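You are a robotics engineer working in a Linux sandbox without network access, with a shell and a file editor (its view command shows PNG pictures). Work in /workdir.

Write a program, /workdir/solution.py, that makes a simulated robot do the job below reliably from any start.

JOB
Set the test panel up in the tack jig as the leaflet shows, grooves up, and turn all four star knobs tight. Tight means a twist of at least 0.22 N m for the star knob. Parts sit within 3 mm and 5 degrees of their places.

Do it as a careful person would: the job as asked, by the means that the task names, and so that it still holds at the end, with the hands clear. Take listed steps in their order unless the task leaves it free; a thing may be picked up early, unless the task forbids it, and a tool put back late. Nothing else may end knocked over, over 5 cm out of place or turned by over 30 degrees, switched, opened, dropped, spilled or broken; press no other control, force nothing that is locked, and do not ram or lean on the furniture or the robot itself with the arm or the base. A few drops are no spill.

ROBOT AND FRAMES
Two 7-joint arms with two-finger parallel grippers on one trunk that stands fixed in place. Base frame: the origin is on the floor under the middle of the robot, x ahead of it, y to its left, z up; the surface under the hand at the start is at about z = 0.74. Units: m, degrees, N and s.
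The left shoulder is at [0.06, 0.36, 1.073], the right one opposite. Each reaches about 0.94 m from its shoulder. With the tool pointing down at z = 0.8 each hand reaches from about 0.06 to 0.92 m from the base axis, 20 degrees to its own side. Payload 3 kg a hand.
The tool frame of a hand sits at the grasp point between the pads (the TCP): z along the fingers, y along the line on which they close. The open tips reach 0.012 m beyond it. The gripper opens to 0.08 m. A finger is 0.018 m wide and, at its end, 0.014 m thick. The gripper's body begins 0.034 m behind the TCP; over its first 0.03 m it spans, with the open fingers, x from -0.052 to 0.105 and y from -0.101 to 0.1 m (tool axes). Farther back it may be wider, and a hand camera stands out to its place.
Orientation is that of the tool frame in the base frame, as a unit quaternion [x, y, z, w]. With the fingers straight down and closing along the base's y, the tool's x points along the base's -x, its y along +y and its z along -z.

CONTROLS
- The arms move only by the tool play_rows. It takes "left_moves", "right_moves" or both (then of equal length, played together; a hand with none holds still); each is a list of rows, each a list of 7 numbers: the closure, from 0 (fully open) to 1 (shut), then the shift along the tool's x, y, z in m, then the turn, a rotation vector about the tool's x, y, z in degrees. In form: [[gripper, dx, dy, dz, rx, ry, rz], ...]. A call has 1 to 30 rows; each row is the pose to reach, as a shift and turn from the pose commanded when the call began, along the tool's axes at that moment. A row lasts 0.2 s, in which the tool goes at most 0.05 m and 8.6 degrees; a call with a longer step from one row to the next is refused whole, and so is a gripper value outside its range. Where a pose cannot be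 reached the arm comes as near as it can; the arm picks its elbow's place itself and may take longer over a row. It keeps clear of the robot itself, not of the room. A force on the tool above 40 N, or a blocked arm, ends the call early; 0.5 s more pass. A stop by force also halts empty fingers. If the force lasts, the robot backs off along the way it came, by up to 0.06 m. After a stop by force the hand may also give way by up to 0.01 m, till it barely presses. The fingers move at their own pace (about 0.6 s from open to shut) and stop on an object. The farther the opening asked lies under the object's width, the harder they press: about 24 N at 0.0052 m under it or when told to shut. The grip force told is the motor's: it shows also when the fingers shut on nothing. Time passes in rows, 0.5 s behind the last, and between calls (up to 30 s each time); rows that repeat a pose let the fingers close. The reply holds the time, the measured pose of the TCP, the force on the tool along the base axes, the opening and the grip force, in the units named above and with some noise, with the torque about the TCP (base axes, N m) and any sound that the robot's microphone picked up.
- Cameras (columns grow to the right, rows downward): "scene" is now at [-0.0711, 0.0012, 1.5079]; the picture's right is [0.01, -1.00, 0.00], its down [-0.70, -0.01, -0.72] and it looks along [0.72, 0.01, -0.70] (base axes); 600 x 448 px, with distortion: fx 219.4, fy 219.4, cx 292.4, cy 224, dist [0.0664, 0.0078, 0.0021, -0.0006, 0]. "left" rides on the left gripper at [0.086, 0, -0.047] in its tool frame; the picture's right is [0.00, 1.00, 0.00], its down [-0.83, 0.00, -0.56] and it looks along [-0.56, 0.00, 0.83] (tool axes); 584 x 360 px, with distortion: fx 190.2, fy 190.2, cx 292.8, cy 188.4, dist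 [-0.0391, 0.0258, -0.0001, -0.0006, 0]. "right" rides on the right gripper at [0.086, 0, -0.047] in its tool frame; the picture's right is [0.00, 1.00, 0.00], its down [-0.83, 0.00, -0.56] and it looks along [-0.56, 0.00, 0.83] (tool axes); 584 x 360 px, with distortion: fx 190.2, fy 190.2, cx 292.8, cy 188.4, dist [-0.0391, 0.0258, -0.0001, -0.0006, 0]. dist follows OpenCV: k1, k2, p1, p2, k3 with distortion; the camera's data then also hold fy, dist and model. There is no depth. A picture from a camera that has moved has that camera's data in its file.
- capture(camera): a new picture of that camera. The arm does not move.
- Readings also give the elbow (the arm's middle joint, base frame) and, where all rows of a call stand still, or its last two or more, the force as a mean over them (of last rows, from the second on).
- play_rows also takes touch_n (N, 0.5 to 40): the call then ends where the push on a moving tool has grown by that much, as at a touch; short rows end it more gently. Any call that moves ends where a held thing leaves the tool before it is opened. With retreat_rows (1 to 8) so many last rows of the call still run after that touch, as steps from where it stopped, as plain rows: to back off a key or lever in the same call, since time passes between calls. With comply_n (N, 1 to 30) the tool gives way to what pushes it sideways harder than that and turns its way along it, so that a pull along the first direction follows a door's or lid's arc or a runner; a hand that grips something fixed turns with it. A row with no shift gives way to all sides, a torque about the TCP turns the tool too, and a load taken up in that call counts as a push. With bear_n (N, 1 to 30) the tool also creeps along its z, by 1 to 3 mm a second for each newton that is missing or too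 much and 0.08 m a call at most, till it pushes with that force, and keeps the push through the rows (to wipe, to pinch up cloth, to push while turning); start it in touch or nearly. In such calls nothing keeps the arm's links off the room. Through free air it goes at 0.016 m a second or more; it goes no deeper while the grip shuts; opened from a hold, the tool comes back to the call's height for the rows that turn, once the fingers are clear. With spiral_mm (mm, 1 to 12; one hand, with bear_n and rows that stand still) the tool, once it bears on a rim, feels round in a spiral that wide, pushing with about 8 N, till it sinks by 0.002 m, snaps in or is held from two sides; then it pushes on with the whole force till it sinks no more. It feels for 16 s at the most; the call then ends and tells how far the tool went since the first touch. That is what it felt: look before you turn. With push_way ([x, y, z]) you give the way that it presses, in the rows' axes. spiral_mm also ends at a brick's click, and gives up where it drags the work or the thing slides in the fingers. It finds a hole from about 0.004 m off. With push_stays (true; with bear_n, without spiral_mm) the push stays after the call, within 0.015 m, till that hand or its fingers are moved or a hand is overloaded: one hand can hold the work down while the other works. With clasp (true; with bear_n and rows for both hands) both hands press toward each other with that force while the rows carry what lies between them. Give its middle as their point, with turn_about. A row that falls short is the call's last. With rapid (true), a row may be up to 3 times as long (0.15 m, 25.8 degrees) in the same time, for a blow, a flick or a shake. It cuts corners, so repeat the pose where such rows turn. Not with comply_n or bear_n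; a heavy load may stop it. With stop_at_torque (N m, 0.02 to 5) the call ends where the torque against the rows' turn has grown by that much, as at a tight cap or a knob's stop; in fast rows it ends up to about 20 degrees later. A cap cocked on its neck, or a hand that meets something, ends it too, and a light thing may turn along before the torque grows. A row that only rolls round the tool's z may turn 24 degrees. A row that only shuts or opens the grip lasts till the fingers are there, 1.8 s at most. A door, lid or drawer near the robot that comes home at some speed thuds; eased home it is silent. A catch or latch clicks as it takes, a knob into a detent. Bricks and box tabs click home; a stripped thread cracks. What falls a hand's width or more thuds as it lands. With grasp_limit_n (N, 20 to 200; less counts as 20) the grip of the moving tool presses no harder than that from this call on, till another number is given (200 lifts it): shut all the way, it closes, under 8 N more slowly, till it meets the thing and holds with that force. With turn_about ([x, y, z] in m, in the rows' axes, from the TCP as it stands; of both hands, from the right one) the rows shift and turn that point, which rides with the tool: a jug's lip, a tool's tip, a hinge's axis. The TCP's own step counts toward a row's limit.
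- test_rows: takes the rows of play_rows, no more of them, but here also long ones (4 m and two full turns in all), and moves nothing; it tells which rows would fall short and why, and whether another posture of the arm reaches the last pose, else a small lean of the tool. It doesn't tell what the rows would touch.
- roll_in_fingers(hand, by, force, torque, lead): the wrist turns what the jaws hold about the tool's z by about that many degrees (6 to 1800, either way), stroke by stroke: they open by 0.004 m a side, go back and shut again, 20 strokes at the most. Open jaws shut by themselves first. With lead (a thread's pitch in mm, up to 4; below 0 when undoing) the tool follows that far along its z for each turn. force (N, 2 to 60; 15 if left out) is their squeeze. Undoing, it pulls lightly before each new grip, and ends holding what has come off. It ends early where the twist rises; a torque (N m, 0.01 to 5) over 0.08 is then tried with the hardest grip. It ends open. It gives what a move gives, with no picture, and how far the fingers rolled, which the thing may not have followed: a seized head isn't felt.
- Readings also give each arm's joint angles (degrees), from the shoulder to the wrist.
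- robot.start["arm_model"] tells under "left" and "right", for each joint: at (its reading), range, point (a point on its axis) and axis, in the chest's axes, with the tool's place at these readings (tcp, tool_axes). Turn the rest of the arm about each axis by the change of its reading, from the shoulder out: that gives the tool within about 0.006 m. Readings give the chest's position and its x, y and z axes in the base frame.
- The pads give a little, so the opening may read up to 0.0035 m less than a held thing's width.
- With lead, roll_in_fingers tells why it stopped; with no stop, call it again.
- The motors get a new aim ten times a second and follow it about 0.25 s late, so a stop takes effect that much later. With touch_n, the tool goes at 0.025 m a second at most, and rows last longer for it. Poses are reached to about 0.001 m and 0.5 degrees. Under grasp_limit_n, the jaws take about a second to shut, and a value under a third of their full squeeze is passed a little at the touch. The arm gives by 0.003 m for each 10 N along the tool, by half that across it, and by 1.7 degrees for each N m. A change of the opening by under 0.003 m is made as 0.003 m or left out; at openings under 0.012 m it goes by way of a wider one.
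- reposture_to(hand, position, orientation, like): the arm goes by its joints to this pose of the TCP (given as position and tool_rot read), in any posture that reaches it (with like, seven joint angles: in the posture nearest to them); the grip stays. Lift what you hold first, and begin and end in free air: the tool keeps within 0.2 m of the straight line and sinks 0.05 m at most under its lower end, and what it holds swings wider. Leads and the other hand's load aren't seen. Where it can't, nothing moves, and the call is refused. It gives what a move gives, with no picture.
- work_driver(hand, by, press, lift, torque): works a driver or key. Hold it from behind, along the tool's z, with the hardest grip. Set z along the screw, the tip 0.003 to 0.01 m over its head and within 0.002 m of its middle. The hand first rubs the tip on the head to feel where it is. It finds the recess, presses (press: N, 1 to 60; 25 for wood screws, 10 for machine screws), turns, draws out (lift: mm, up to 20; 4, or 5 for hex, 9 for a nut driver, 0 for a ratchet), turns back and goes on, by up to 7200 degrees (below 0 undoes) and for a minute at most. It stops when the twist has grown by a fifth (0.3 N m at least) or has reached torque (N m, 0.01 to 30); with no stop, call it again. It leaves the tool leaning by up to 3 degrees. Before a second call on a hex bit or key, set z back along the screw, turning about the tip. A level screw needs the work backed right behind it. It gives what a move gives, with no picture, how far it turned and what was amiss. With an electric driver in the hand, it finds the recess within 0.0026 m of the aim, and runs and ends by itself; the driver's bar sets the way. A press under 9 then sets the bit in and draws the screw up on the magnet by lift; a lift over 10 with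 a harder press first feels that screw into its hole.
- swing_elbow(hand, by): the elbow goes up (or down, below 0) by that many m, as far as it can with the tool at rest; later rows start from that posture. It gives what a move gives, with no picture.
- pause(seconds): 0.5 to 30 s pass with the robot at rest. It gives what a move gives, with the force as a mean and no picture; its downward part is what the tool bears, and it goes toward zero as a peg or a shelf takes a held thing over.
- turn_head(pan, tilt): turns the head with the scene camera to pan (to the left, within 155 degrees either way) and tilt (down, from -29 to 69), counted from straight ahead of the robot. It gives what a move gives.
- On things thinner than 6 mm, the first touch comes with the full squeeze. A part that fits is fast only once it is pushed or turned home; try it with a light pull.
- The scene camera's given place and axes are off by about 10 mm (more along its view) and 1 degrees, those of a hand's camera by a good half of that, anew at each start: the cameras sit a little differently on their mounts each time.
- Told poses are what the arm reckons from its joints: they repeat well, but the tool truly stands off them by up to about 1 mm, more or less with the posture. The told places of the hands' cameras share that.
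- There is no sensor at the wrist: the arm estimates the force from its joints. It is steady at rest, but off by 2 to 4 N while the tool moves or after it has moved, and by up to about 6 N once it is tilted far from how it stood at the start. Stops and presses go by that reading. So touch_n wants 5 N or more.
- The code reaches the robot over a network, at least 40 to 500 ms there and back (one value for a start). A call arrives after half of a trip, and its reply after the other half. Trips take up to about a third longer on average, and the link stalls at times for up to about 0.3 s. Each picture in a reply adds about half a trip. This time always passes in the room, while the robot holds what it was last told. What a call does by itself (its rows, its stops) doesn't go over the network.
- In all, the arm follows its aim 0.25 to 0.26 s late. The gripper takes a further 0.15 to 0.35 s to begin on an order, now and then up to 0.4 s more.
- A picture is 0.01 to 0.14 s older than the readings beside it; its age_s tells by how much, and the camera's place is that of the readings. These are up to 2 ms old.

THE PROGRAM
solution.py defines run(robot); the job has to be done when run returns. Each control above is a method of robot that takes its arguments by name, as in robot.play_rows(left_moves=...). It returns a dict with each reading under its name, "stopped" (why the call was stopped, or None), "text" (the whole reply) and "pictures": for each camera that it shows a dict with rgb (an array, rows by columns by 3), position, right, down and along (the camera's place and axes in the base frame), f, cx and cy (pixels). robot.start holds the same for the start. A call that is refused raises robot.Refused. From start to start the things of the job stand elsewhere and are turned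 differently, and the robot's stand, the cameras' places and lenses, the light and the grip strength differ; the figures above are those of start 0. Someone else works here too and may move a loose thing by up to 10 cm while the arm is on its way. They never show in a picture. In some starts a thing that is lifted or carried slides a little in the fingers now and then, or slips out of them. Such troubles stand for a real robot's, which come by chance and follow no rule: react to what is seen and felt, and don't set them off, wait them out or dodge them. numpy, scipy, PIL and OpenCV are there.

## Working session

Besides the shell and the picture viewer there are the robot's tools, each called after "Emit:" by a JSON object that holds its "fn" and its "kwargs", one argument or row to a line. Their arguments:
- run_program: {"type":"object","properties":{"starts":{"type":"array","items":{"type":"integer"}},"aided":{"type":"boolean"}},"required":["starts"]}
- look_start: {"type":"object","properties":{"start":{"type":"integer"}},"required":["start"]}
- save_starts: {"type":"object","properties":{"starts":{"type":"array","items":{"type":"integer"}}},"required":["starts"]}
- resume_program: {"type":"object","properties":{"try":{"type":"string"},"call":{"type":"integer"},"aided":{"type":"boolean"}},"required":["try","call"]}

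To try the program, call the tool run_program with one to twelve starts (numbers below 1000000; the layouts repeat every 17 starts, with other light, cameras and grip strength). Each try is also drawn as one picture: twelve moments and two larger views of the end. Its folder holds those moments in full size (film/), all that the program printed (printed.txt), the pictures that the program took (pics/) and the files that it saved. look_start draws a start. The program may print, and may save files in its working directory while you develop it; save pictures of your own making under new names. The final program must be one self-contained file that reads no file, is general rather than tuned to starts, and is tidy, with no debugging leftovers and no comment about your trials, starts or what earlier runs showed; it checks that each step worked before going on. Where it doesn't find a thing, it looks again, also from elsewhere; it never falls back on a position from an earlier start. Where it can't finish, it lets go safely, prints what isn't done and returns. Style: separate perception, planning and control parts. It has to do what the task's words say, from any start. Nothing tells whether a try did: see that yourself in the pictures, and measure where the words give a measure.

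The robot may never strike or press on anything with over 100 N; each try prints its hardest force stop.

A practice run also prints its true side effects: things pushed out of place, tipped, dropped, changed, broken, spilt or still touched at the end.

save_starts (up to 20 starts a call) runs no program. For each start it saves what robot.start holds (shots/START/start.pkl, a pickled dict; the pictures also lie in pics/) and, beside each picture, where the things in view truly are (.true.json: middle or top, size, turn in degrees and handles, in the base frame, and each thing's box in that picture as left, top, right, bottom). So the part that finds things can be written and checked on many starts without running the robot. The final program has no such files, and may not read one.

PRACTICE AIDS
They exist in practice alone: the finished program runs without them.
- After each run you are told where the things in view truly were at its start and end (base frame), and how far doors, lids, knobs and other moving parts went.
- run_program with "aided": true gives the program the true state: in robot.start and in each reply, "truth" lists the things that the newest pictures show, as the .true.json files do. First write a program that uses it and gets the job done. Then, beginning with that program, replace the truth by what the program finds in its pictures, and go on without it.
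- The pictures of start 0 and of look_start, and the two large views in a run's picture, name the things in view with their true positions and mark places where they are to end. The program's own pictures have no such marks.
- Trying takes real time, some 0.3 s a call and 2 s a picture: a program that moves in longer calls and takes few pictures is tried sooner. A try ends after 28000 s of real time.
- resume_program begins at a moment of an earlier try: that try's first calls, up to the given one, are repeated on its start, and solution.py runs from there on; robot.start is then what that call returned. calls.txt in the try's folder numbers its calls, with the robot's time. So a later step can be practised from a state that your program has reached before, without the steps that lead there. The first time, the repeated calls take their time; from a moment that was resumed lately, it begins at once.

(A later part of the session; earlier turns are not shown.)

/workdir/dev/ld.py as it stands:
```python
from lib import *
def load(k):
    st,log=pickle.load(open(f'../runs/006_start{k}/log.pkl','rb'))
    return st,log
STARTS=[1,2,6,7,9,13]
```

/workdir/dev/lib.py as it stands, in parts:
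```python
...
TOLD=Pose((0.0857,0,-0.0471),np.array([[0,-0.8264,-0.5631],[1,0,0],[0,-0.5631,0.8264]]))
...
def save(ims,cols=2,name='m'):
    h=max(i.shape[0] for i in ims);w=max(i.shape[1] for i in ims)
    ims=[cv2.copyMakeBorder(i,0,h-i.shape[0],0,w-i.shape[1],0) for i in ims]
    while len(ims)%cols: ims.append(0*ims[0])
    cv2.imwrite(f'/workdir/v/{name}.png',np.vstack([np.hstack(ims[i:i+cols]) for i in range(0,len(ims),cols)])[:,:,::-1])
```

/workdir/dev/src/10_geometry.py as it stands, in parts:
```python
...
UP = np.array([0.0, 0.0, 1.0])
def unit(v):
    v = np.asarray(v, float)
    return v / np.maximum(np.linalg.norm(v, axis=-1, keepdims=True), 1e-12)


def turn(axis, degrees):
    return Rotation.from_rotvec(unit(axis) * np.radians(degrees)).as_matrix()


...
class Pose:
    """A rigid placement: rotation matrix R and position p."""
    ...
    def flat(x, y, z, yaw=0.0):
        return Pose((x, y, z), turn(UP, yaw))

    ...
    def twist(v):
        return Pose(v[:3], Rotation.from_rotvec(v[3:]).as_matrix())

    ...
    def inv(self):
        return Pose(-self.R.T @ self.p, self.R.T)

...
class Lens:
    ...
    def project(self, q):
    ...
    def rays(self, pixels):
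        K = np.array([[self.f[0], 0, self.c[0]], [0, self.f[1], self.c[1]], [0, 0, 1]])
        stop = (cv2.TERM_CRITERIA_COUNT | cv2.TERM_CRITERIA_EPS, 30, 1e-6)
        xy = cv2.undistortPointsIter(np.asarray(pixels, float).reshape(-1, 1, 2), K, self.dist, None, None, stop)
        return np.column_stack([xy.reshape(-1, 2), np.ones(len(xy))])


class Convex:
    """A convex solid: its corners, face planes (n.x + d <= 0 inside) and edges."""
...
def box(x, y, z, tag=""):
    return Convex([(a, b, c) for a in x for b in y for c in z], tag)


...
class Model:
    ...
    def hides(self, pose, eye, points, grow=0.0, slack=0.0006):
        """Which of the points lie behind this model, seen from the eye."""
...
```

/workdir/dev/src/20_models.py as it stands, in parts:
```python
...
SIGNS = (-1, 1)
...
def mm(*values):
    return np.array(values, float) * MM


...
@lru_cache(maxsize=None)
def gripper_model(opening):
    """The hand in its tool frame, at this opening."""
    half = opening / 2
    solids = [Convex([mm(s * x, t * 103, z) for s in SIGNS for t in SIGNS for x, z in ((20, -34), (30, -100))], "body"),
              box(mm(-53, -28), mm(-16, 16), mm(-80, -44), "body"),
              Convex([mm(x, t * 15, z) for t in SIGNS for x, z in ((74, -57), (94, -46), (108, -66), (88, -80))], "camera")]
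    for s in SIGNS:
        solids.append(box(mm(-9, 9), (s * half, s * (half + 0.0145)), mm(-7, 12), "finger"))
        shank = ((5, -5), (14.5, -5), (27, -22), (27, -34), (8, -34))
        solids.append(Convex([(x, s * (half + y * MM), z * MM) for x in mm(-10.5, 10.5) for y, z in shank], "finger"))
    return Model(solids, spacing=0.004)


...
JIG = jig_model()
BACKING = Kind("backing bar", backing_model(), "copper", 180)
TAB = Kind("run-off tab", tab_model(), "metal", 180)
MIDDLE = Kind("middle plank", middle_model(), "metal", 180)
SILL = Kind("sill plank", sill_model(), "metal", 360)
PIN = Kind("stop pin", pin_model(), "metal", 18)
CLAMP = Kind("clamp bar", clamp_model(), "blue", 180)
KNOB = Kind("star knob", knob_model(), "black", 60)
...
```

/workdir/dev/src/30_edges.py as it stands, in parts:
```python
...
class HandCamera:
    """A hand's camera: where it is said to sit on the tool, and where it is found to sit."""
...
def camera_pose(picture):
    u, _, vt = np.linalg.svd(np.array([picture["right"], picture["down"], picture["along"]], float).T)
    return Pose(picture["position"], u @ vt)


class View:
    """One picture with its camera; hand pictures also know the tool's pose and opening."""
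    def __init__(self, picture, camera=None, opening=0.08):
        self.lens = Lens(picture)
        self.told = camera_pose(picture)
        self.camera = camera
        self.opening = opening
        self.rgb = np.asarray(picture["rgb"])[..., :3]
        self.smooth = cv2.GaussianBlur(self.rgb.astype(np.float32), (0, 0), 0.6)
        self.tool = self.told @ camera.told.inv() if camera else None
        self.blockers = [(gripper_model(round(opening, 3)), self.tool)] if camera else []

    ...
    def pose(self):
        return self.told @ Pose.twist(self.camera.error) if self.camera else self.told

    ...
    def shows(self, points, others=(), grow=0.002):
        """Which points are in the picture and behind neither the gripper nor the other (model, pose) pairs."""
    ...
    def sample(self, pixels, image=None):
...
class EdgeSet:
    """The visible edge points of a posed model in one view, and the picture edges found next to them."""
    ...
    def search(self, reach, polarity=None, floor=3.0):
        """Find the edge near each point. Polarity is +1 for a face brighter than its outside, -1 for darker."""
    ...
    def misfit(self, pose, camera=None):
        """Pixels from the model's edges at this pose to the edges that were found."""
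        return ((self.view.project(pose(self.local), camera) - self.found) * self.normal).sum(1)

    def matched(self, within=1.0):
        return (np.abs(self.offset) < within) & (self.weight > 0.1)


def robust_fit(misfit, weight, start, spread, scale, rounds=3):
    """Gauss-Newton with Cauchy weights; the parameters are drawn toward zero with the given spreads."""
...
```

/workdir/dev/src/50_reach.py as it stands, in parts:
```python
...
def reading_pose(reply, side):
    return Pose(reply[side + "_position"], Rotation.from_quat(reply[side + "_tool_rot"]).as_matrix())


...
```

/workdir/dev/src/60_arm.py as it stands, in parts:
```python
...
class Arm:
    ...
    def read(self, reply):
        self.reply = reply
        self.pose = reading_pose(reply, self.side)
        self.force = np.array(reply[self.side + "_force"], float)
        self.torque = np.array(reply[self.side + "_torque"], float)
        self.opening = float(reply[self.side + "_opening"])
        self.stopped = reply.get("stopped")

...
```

View /workdir/v/m.png

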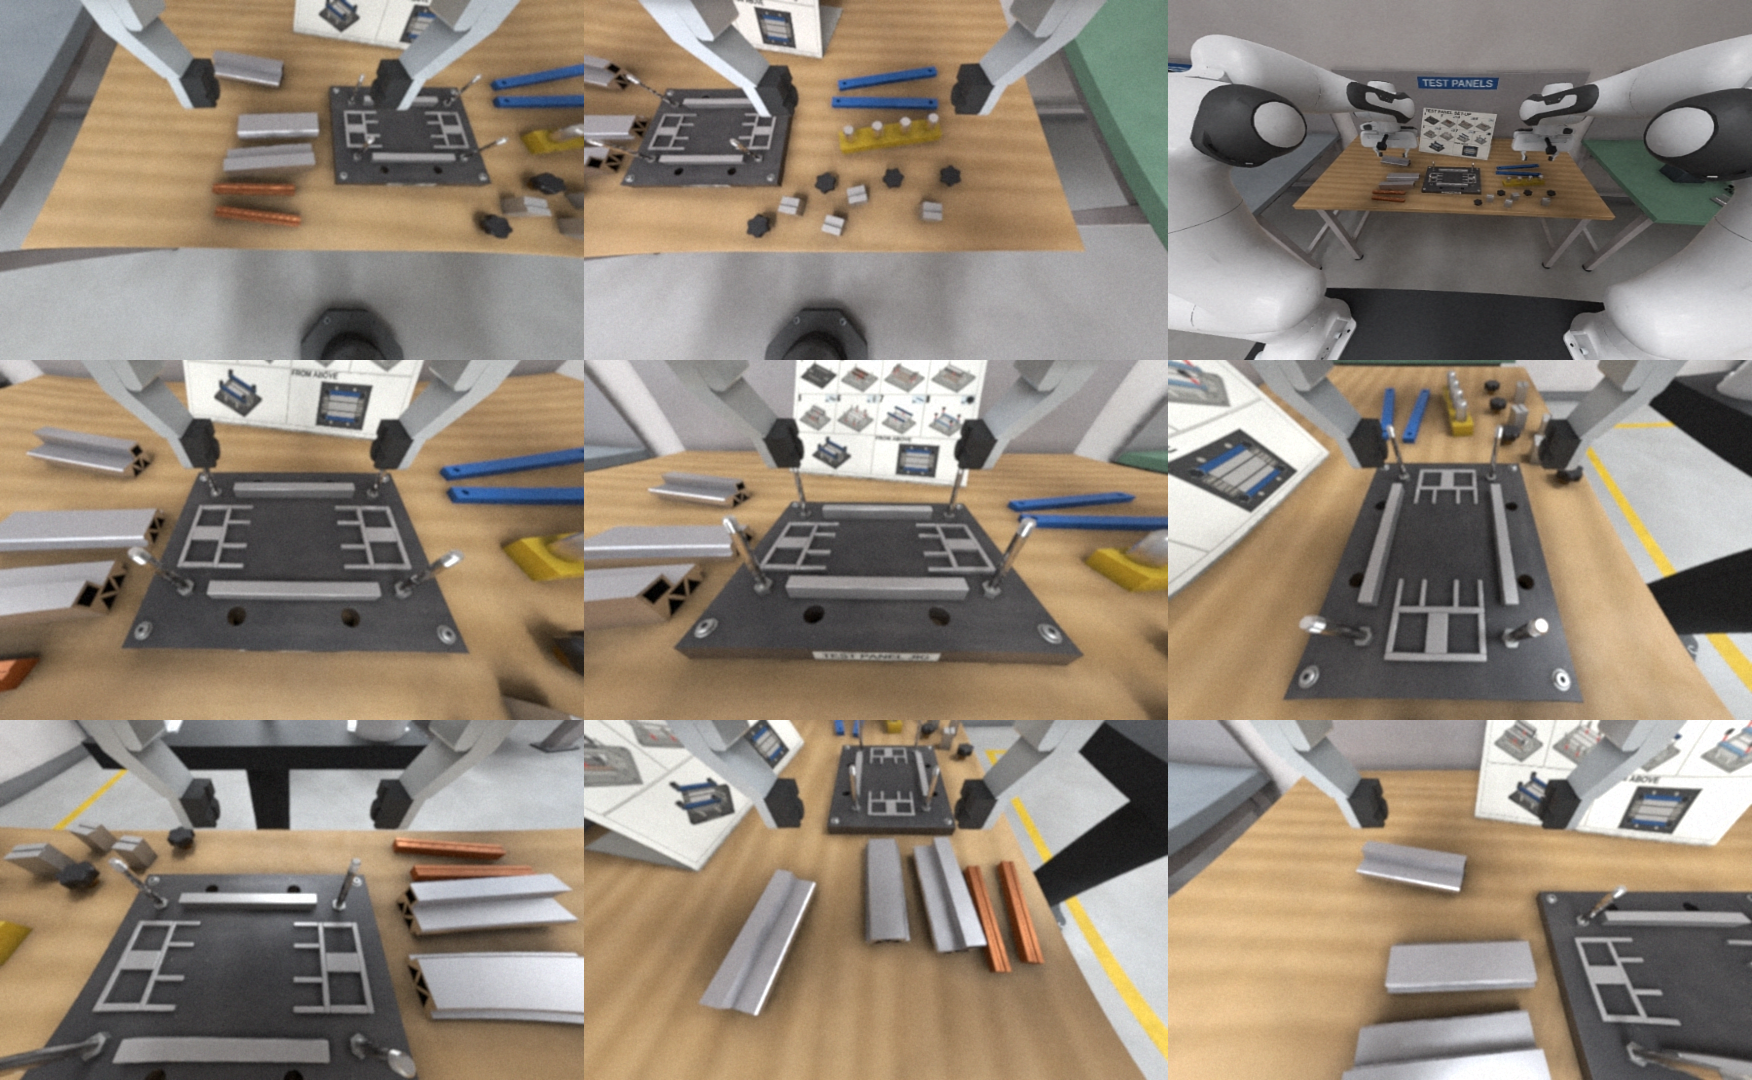

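```bash
cd /workdir/dev; python -c "
from ld import *
ims=[]
for k in STARTS[1:]+[1]:
    st,log=load(k)
    for i in (0,1):
        ims.append(log[i][3]['rgb'][::-1,::-1][:270])
save(ims,3)
"
```

```text
(no output)
```

View /workdir/v/m.png

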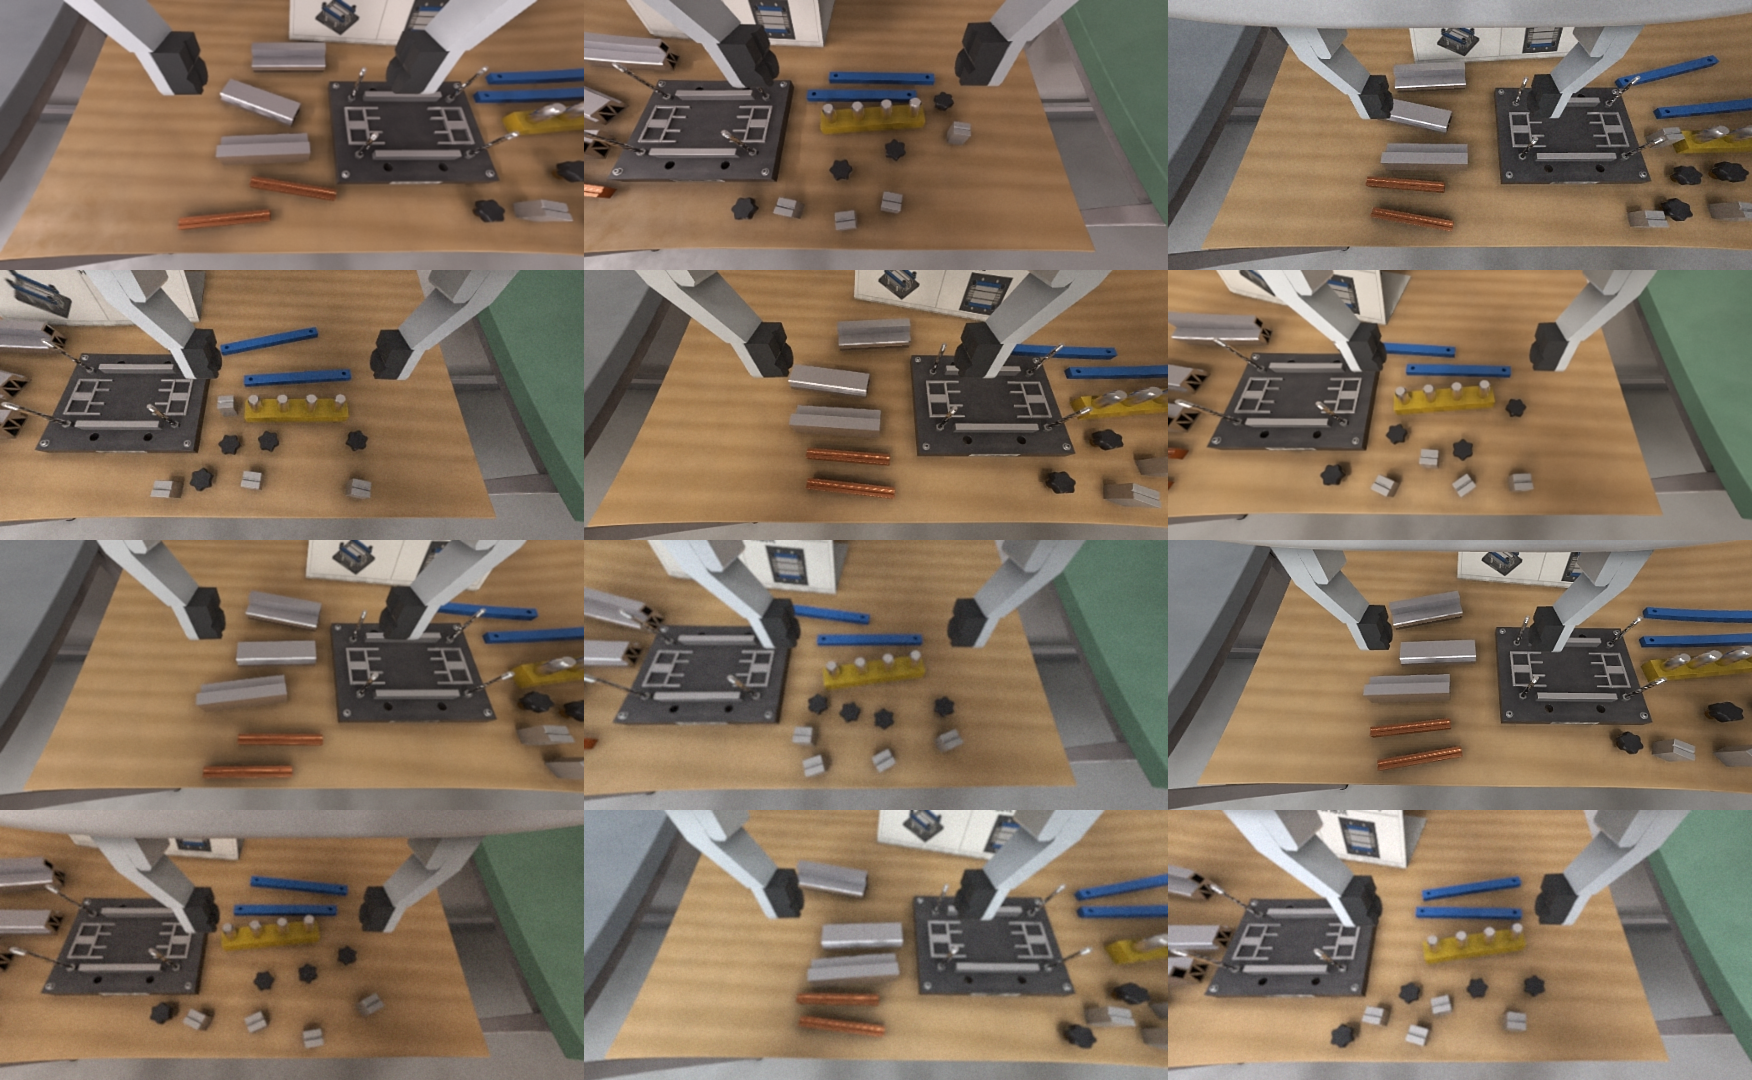

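```bash
cd /workdir/dev; cat > t_cal.py <<'EOF'
from ld import *
import time
def jig_edges(model,fu,fl):
    return (model.upper[:,2]>0.99)&(np.isin(model.tags,('frame','rail','hole'))|((model.tags=='plate')&(fl<0)))
POL=np.where(JIG.tags=='plate',0,1)
def calibrate(views,cam,guess,zs=0.01):
    x=np.zeros(10)
    place=lambda v:Pose(guess.p+v[:3],turn(UP,np.degrees(v[3]))@guess.R)
    for reach in (12,12,9,7,5,4,3,2,2):
        sets=[EdgeSet(v,JIG,place(x),choose=jig_edges).search(reach,POL) for v in views]
        mis=lambda z:np.concatenate([e.misfit(place(z),e.view.told@Pose.twist(z[4:])) for e in sets])
        x,inf=robust_fit(mis,np.concatenate([e.weight for e in sets]),x,[.05,.05,zs,.2]+[.01]*3+[.02]*3,max(reach/4,.5))
        cam.error=x[4:]
    return place(x),sets
if __name__=='__main__':
  out={}
  for k in STARTS:
    st,log=load(k)
    for s in('left','right'):
        told=reading_pose(st,s).inv()@camera_pose(st['pictures'][s])
        cam=HandCamera(told)
        views=[View(p,cam,o) for t,sd,o,p,tr in log if t=='jig' and sd==s]
        t=time.time()
        J,sets=calibrate(views,cam,Pose.flat(.755,.05,.76))
        print(k,s,(J.p*1000).round(1),round(J.yaw,2),(cam.error[:3]*1000).round(1),np.degrees(cam.error[3:]).round(2),[round(float(e.matched().mean()),2) for e in sets],[round(float(np.median(abs(e.offset))),2) for e in sets],round(time.time()-t,1),(told.p*1000).round(1))
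        out[k,s]=(J.p,J.R,told.p,told.R,cam.error)
  pickle.dump(out,open('cal.pkl','wb'))
EOF
python t_cal.py
```

```text
1 left [755.2  49.2 759.7] -0.3 [ 1.8  1.2 -0.6] [ 0.    0.17 -0.16] [0.23, 0.27, 0.24, 0.33] [1.6, 1.51, 1.77, 1.39] 0.3 [ 86.2  -0.5 -47.9]
1 right [755.2  49.6 758.4] 0.1 [-0.5  5.6  1. ] [0.36 0.42 0.29] [0.99, 0.99, 0.99, 0.98] [0.22, 0.28, 0.27, 0.16] 0.5 [ 85.5   0.1 -47.2]
2 left [755.6  49.6 759.9] -0.06 [ 4.   0.8 15.9] [-0.05 -0.37  0.45] [0.99, 0.97, 0.97, 1.0] [0.19, 0.26, 0.22, 0.2] 0.5 [ 85.3  -0.5 -47.7]
2 right [755.7  50.4 759.1] 0.02 [-4.7 -3.1 15.5] [ 0.07  0.68 -0.03] [0.99, 0.99, 1.0, 1.0] [0.15, 0.14, 0.22, 0.18] 0.5 [ 85.5   0.1 -47.4]
6 left [754.9  49.6 759.1] -0.15 [ 2.9 -1.4 -2.4] [-0.45 -0.73 -0.01] [0.15, 0.21, 0.15, 0.19] [1.07, 1.67, 1.08, 1.4] 0.3 [ 85.9   0.5 -47.5]
6 right [754.5  50.3 759.8] 0.38 [ 2.3  2.2 -2.4] [ 0.31  0.19 -0.51] [0.23, 0.37, 0.33, 0.5] [1.37, 1.18, 1.24, 0.93] 0.3 [ 86.   -0.1 -47.2]
7 left [755.2  50.5 759.6] -0.22 [-0.2  3.2  6.6] [ 0.02 -0.08 -0.03] [0.99, 0.99, 1.0, 1.0] [0.12, 0.12, 0.21, 0.18] 0.5 [ 85.5   0.4 -47.6]
7 right [755.  50. 760.] 0.0 [0. 0. 0.] [0. 0. 0.] [nan, nan, nan, nan] [nan, nan, nan, nan] 0.3 [ 86.    0.1 -47.2]
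9 left [755.3  50.9 760.5] -0.18 [ 5.9 -1.8  1.2] [-0.01  0.24  0.03] [0.99, 1.0, 1.0, 0.96] [0.18, 0.22, 0.17, 0.14] 0.5 [ 85.2   0.7 -47.8]
9 right [754.6  50.3 759.5] -0.07 [ 0.6  0.3 -2.7] [ 0.04 -0.32  0.31] [0.51, 0.55, 0.42, 0.38] [0.91, 0.82, 1.09, 1.22] 0.3 [ 86.    0.5 -47.3]
13 left [754.7  50.  762.5] 0.02 [ 1.2  0.1 -6. ] [-0.35 -0.29 -0.32] [0.2, 0.38, 0.13, 0.23] [1.39, 0.92, 1.61, 1.42] 0.3 [ 85.8   0.8 -47.6]
13 right [754.8  49.6 776.6] -0.89 [ -0.2  17.7 -23.6] [ 0.64 -0.39  1.11] [0.43, 0.19, 0.48, 0.7] [1.05, 1.54, 1.02, 0.56] 0.3 [ 86.3   0.4 -47.3]/workdir/dev/t_cal.py:25: RuntimeWarning: Mean of empty slice.
  print(k,s,(J.p*1000).round(1),round(J.yaw,2),(cam.error[:3]*1000).round(1),np.degrees(cam.error[3:]).round(2),[round(float(e.matched().mean()),2) for e in sets],[round(float(np.median(abs(e.offset))),2) for e in sets],round(time.time()-t,1),(told.p*1000).round(1))
numpy/_core/_methods.py:144: RuntimeWarning: invalid value encountered in scalar divide
  ret = ret.dtype.type(ret / rcount)
numpy/_core/fromnumeric.py:3860: RuntimeWarning: Mean of empty slice.
  return _methods._mean(a, axis=axis, dtype=dtype,
```

```bash
cd /workdir/dev; python - <<'EOF'
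import re
p='src/20_models.py'; s=open(p).read()
s=s.replace('''def gripper_model(opening):
    """The hand in its tool frame, at this opening."""''','''def gripper_model(opening, with_camera=True):
    """The hand in its tool frame, at this opening."""''')
s=s.replace('''              box(mm(-53, -28), mm(-16, 16), mm(-80, -44), "body"),
              Convex([mm(x, t * 15, z) for t in SIGNS for x, z in ((74, -57), (94, -46), (108, -66), (88, -80))], "camera")]
''','''              box(mm(-53, -28), mm(-16, 16), mm(-80, -44), "body")]
    if with_camera:
        housing = ((74, -57), (94, -46), (108, -66), (88, -80))
        solids.append(Convex([mm(x, t * 15, z) for t in SIGNS for x, z in housing], "body"))
''')
open(p,'w').write(s)
p='src/30_edges.py'; s=open(p).read()
s=s.replace("gripper_model(round(opening, 3))","gripper_model(round(opening, 3), False)")
open(p,'w').write(s)
EOF
python t_cal.py
```

```text
1 left [755.2  49.1 759.5] -0.42 [ 2.   1.3 -0.5] [-0.    0.16 -0.16] [0.97, 0.96, 1.0, 0.97] [0.31, 0.35, 0.27, 0.23] 0.7 [ 86.2  -0.5 -47.9]
1 right [755.2  49.6 758.4] 0.1 [-0.5  5.6  1. ] [0.36 0.42 0.29] [0.99, 0.99, 0.99, 0.98] [0.22, 0.28, 0.27, 0.16] 0.7 [ 85.5   0.1 -47.2]
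2 left [755.6  49.6 759.9] -0.06 [ 4.   0.8 15.9] [-0.05 -0.37  0.45] [0.99, 0.97, 0.97, 1.0] [0.19, 0.26, 0.22, 0.2] 0.6 [ 85.3  -0.5 -47.7]
2 right [755.7  50.4 759.1] 0.02 [-4.7 -3.1 15.5] [ 0.07  0.68 -0.03] [0.99, 0.99, 1.0, 1.0] [0.15, 0.14, 0.22, 0.18] 0.6 [ 85.5   0.1 -47.4]
6 left [754.4  50.1 759.4] -0.24 [  1.1   3.1 -13. ] [0.22 0.09 0.31] [1.0, 1.0, 1.0, 1.0] [0.18, 0.15, 0.13, 0.15] 0.6 [ 85.9   0.5 -47.5]
6 right [754.5  50.3 759.9] 0.37 [ 2.2  2.1 -2.5] [ 0.28  0.22 -0.52] [1.0, 0.99, 1.0, 1.0] [0.11, 0.15, 0.16, 0.16] 0.6 [ 86.   -0.1 -47.2]
7 left [755.2  50.5 759.6] -0.22 [-0.2  3.2  6.6] [ 0.02 -0.08 -0.03] [0.99, 0.99, 1.0, 1.0] [0.12, 0.12, 0.21, 0.18] 0.6 [ 85.5   0.4 -47.6]
7 right [755.1  50.4 760.2] 0.07 [-1.1 -2.9 -5.8] [ 0.34  0.36 -0.19] [0.99, 0.98, 0.99, 1.0] [0.15, 0.17, 0.18, 0.15] 0.6 [ 86.    0.1 -47.2]
9 left [755.3  50.9 760.5] -0.18 [ 5.9 -1.8  1.2] [-0.01  0.24  0.03] [0.99, 1.0, 1.0, 0.96] [0.18, 0.22, 0.17, 0.14] 0.6 [ 85.2   0.7 -47.8]
9 right [754.7  50.3 759.2] -0.15 [ 1.1  0.3 -3. ] [ 0.08 -0.49  0.38] [0.95, 0.94, 0.99, 1.0] [0.23, 0.35, 0.26, 0.18] 0.4 [ 86.    0.5 -47.3]
13 left [755.1  51.  760.3] -0.32 [  1.3  -0.6 -11.5] [ 0.   -0.23 -0.24] [0.99, 1.0, 1.0, 1.0] [0.12, 0.12, 0.11, 0.18] 0.6 [ 85.8   0.8 -47.6]
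13 right [754.4  50.1 758.8] 0.03 [-0.9  6.8 -9.3] [ 0.49 -0.05  0.3 ] [0.99, 0.97, 0.99, 0.99] [0.21, 0.27, 0.2, 0.2] 0.6 [ 86.3   0.4 -47.3]
```

```bash
cd /workdir/dev; cat >> ld.py <<'EOF'
KINDS={k.name:k for k in (BACKING,TAB,MIDDLE,SILL,PIN,CLAMP,KNOB)}
def true_things(tr):
    out=[]
    for t in tr:
        k=KINDS[t['name']]
        out.append((k,Pose.flat(t['centre'][0],t['centre'][1],t['foot_top_z'][0],t['yaw']+(0 if k is KNOB else 90))))
    return out
def calviews(k):
    cal=pickle.load(open('cal.pkl','rb')); st,log=load(k); out=[]; cams={}
    for s in('left','right'):
        c=cal[k,s]; cams[s]=HandCamera(TOLD); cams[s].error=c[4]; cams[s].jig=Pose(c[0],c[1])
    for t,s,o,p,tr in log:
        if s!='scene': out.append((t,s,View(p,cams[s],o),true_things(tr)))
    return out
EOF
cat > t_col.py <<'EOF'
from ld import *
import collections
data=collections.defaultdict(list)
for k in STARTS:
    for t,s,v,th in calviews(k):
        J=v.camera.jig
        objs=[(kk.model,p) for kk,p in th]+[(JIG,J)]
        lg=np.log(cv2.GaussianBlur(v.rgb.astype(np.float32),(0,0),1.0)+4)
        tone=np.dstack([lg[...,0]-lg[...,1],lg[...,2]-lg[...,1],lg[...,1]])
        g=np.stack(np.meshgrid(np.arange(.55,.95,.01),np.arange(-.55,.55,.01),[.74]),-1).reshape(-1,3)
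        g=g[v.shows(g,objs)]
        w=v.sample(v.project(g),tone)
        ref=np.median(w,0)
        if t=='survey': print(k,s,ref.round(2))
        data['wood'].append(w-ref)
        for kk,p in th:
            pts,n=kk.model.skin
            inner=np.min(np.linalg.norm(pts[:,None]-kk.model.points[kk.model.sharp][None],axis=2),1)>0.003
            for nm,sel in(('top',n[:,2]>.9),('side',abs(n[:,2])<.1)):
                P=p(pts[sel&inner]); N=n[sel&inner]@p.R.T
                ok=v.shows(P,objs)&((unit(v.pose.p-P)*N).sum(1)>.3)&(np.linalg.norm(v.pose.p-P,axis=1)<.4)
                if ok.any(): data[kk.name+' '+nm].append(v.sample(v.project(P[ok]),tone)-ref)
        pts,n=JIG.skin
        for nm,sel in(('plate',(n[:,2]>.9)&(pts[:,2]<.001)&(abs(pts[:,0])<.05)&(abs(pts[:,1])<.045)),('rail',(n[:,2]>.9)&(abs(pts[:,2]-.015)<.001)&(abs(abs(pts[:,0])-.064)<.002))):
            P=J(pts[sel]); ok=v.shows(P,objs)
            if ok.any(): data[nm].append(v.sample(v.project(P[ok]),tone)-ref)
np.set_printoptions(linewidth=200,suppress=True)
for n,d in sorted(data.items()):
    d=np.vstack(d); q=np.percentile(d,[1,10,50,90,99],axis=0).round(2)
    print(f'{n:18s}',len(d),'a',q[:,0],'b',q[:,1],'L',q[:,2])
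EOF
python t_col.py
```

```text
1 left [ 0.19 -0.3   4.87]
1 right [ 0.21 -0.3   4.89]
2 left [ 0.27 -0.31  4.67]
2 right [ 0.28 -0.32  4.56]
6 left [ 0.22 -0.31  4.67]
6 right [ 0.25 -0.33  4.69]
7 left [ 0.27 -0.38  4.67]
7 right [ 0.25 -0.36  4.77]
9 left [ 0.24 -0.35  4.69]
9 right [ 0.21 -0.31  4.72]
13 left [ 0.22 -0.33  4.69]
13 right [ 0.28 -0.37  4.61]
backing bar side   2788 a [0.06 0.32 0.49 0.56 0.62] b [-0.85 -0.71 -0.5  -0.16  0.17] L [-1.55 -1.38 -1.1  -0.7  -0.25]
backing bar top    1771 a [-0.08  0.18  0.27  0.33  0.36] b [-0.18 -0.16 -0.08 -0.    0.09] L [-0.67 -0.56 -0.29  0.09  0.6 ]
clamp bar side     2131 a [-0.82 -0.72 -0.55 -0.36 -0.21] b [0.43 0.6  0.72 0.79 0.81] L [-1.34 -1.07 -0.78 -0.54 -0.38]
clamp bar top      8403 a [-0.88 -0.82 -0.73 -0.57 -0.32] b [0.55 0.71 0.77 0.81 0.83] L [-0.6  -0.42 -0.28 -0.17 -0.07]
middle plank side  3491 a [-0.2  -0.19 -0.04  0.06  0.16] b [-0.12 -0.01  0.15  0.34  0.36] L [-2.87 -1.67 -0.23  0.21  0.35]
middle plank top   11999 a [-0.2  -0.18 -0.17 -0.16 -0.15] b [0.26 0.3  0.32 0.33 0.34] L [-0.    0.07  0.16  0.33  0.59]
plate              47286 a [-0.2  -0.19 -0.17 -0.15 -0.13] b [0.22 0.29 0.32 0.34 0.35] L [-0.9  -0.78 -0.65 -0.34  0.52]
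rail               12070 a [-0.24 -0.19 -0.18 -0.16 -0.13] b [0.21 0.27 0.3  0.32 0.33] L [-0.15  0.05  0.17  0.4   0.84]
run-off tab side   4573 a [-0.14 -0.12 -0.04  0.    0.03] b [-0.04  0.04  0.11  0.22  0.25] L [-0.93 -0.7  -0.4  -0.08  0.09]
run-off tab top    1100 a [-0.22 -0.2  -0.19 -0.17 -0.15] b [0.21 0.26 0.29 0.31 0.32] L [0.   0.14 0.33 0.48 0.66]
sill plank side    10243 a [-0.2  -0.18 -0.03  0.04  0.14] b [-0.07  0.03  0.13  0.34  0.36] L [-2.99 -1.51 -0.28 -0.07  0.1 ]
sill plank top     18034 a [-0.25 -0.2  -0.18 -0.16 -0.14] b [0.21 0.29 0.32 0.34 0.35] L [-0.47 -0.14  0.12  0.45  0.88]
star knob side     665 a [-0.13 -0.09 -0.01  0.1   0.25] b [-0.62 -0.15  0.08  0.21  0.28] L [-1.83 -1.62 -1.24 -0.7  -0.2 ]
star knob top      1436 a [-0.23 -0.22 -0.19 -0.15 -0.1 ] b [0.2  0.27 0.32 0.35 0.36] L [-1.07 -0.86 -0.63 -0.11  0.11]
stop pin side      7707 a [-0.19 -0.1  -0.    0.03  0.05] b [-1.01 -0.79 -0.32  0.22  0.34] L [-0.51 -0.35 -0.17  0.03  0.2 ]
stop pin top       1180 a [-0.25 -0.19 -0.17 -0.15 -0.13] b [0.2  0.25 0.28 0.3  0.37] L [-0.15 -0.01  0.22  0.37  0.87]
wood               121296 a [-0.16 -0.03  0.    0.02  0.05] b [-0.74 -0.04  0.    0.06  0.3 ] L [-0.9  -0.34  0.    0.2   0.34]
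```

```bash
cd /workdir/dev; cat > t_mask.py <<'EOF'
from ld import *
ims=[]
for k,i in ((2,0),(6,0),(13,1),(9,9)):
    t,s,v,th=calviews(k)[i]
    h,w=v.rgb.shape[:2]
    px=np.stack(np.meshgrid(np.arange(w),np.arange(h)),-1).reshape(-1,2)
    P=v.pose(unit(v.lens.rays(px))*0.3)
    m=gripper_model(0.08,False).hides(v.tool,v.pose.p,P,0.0).reshape(h,w).astype(np.uint8)
    im=cv2.resize(v.rgb,None,fx=3,fy=3,interpolation=cv2.INTER_CUBIC)
    cs,_=cv2.findContours(cv2.resize(m,None,fx=3,fy=3,interpolation=cv2.INTER_NEAREST),cv2.RETR_LIST,cv2.CHAIN_APPROX_NONE)
    cv2.drawContours(im,cs,-1,(255,0,0),1)
    ims.append(im[::-1,::-1][:360])
save(ims,1)
EOF
python t_mask.py
```

```text
(no output)
```

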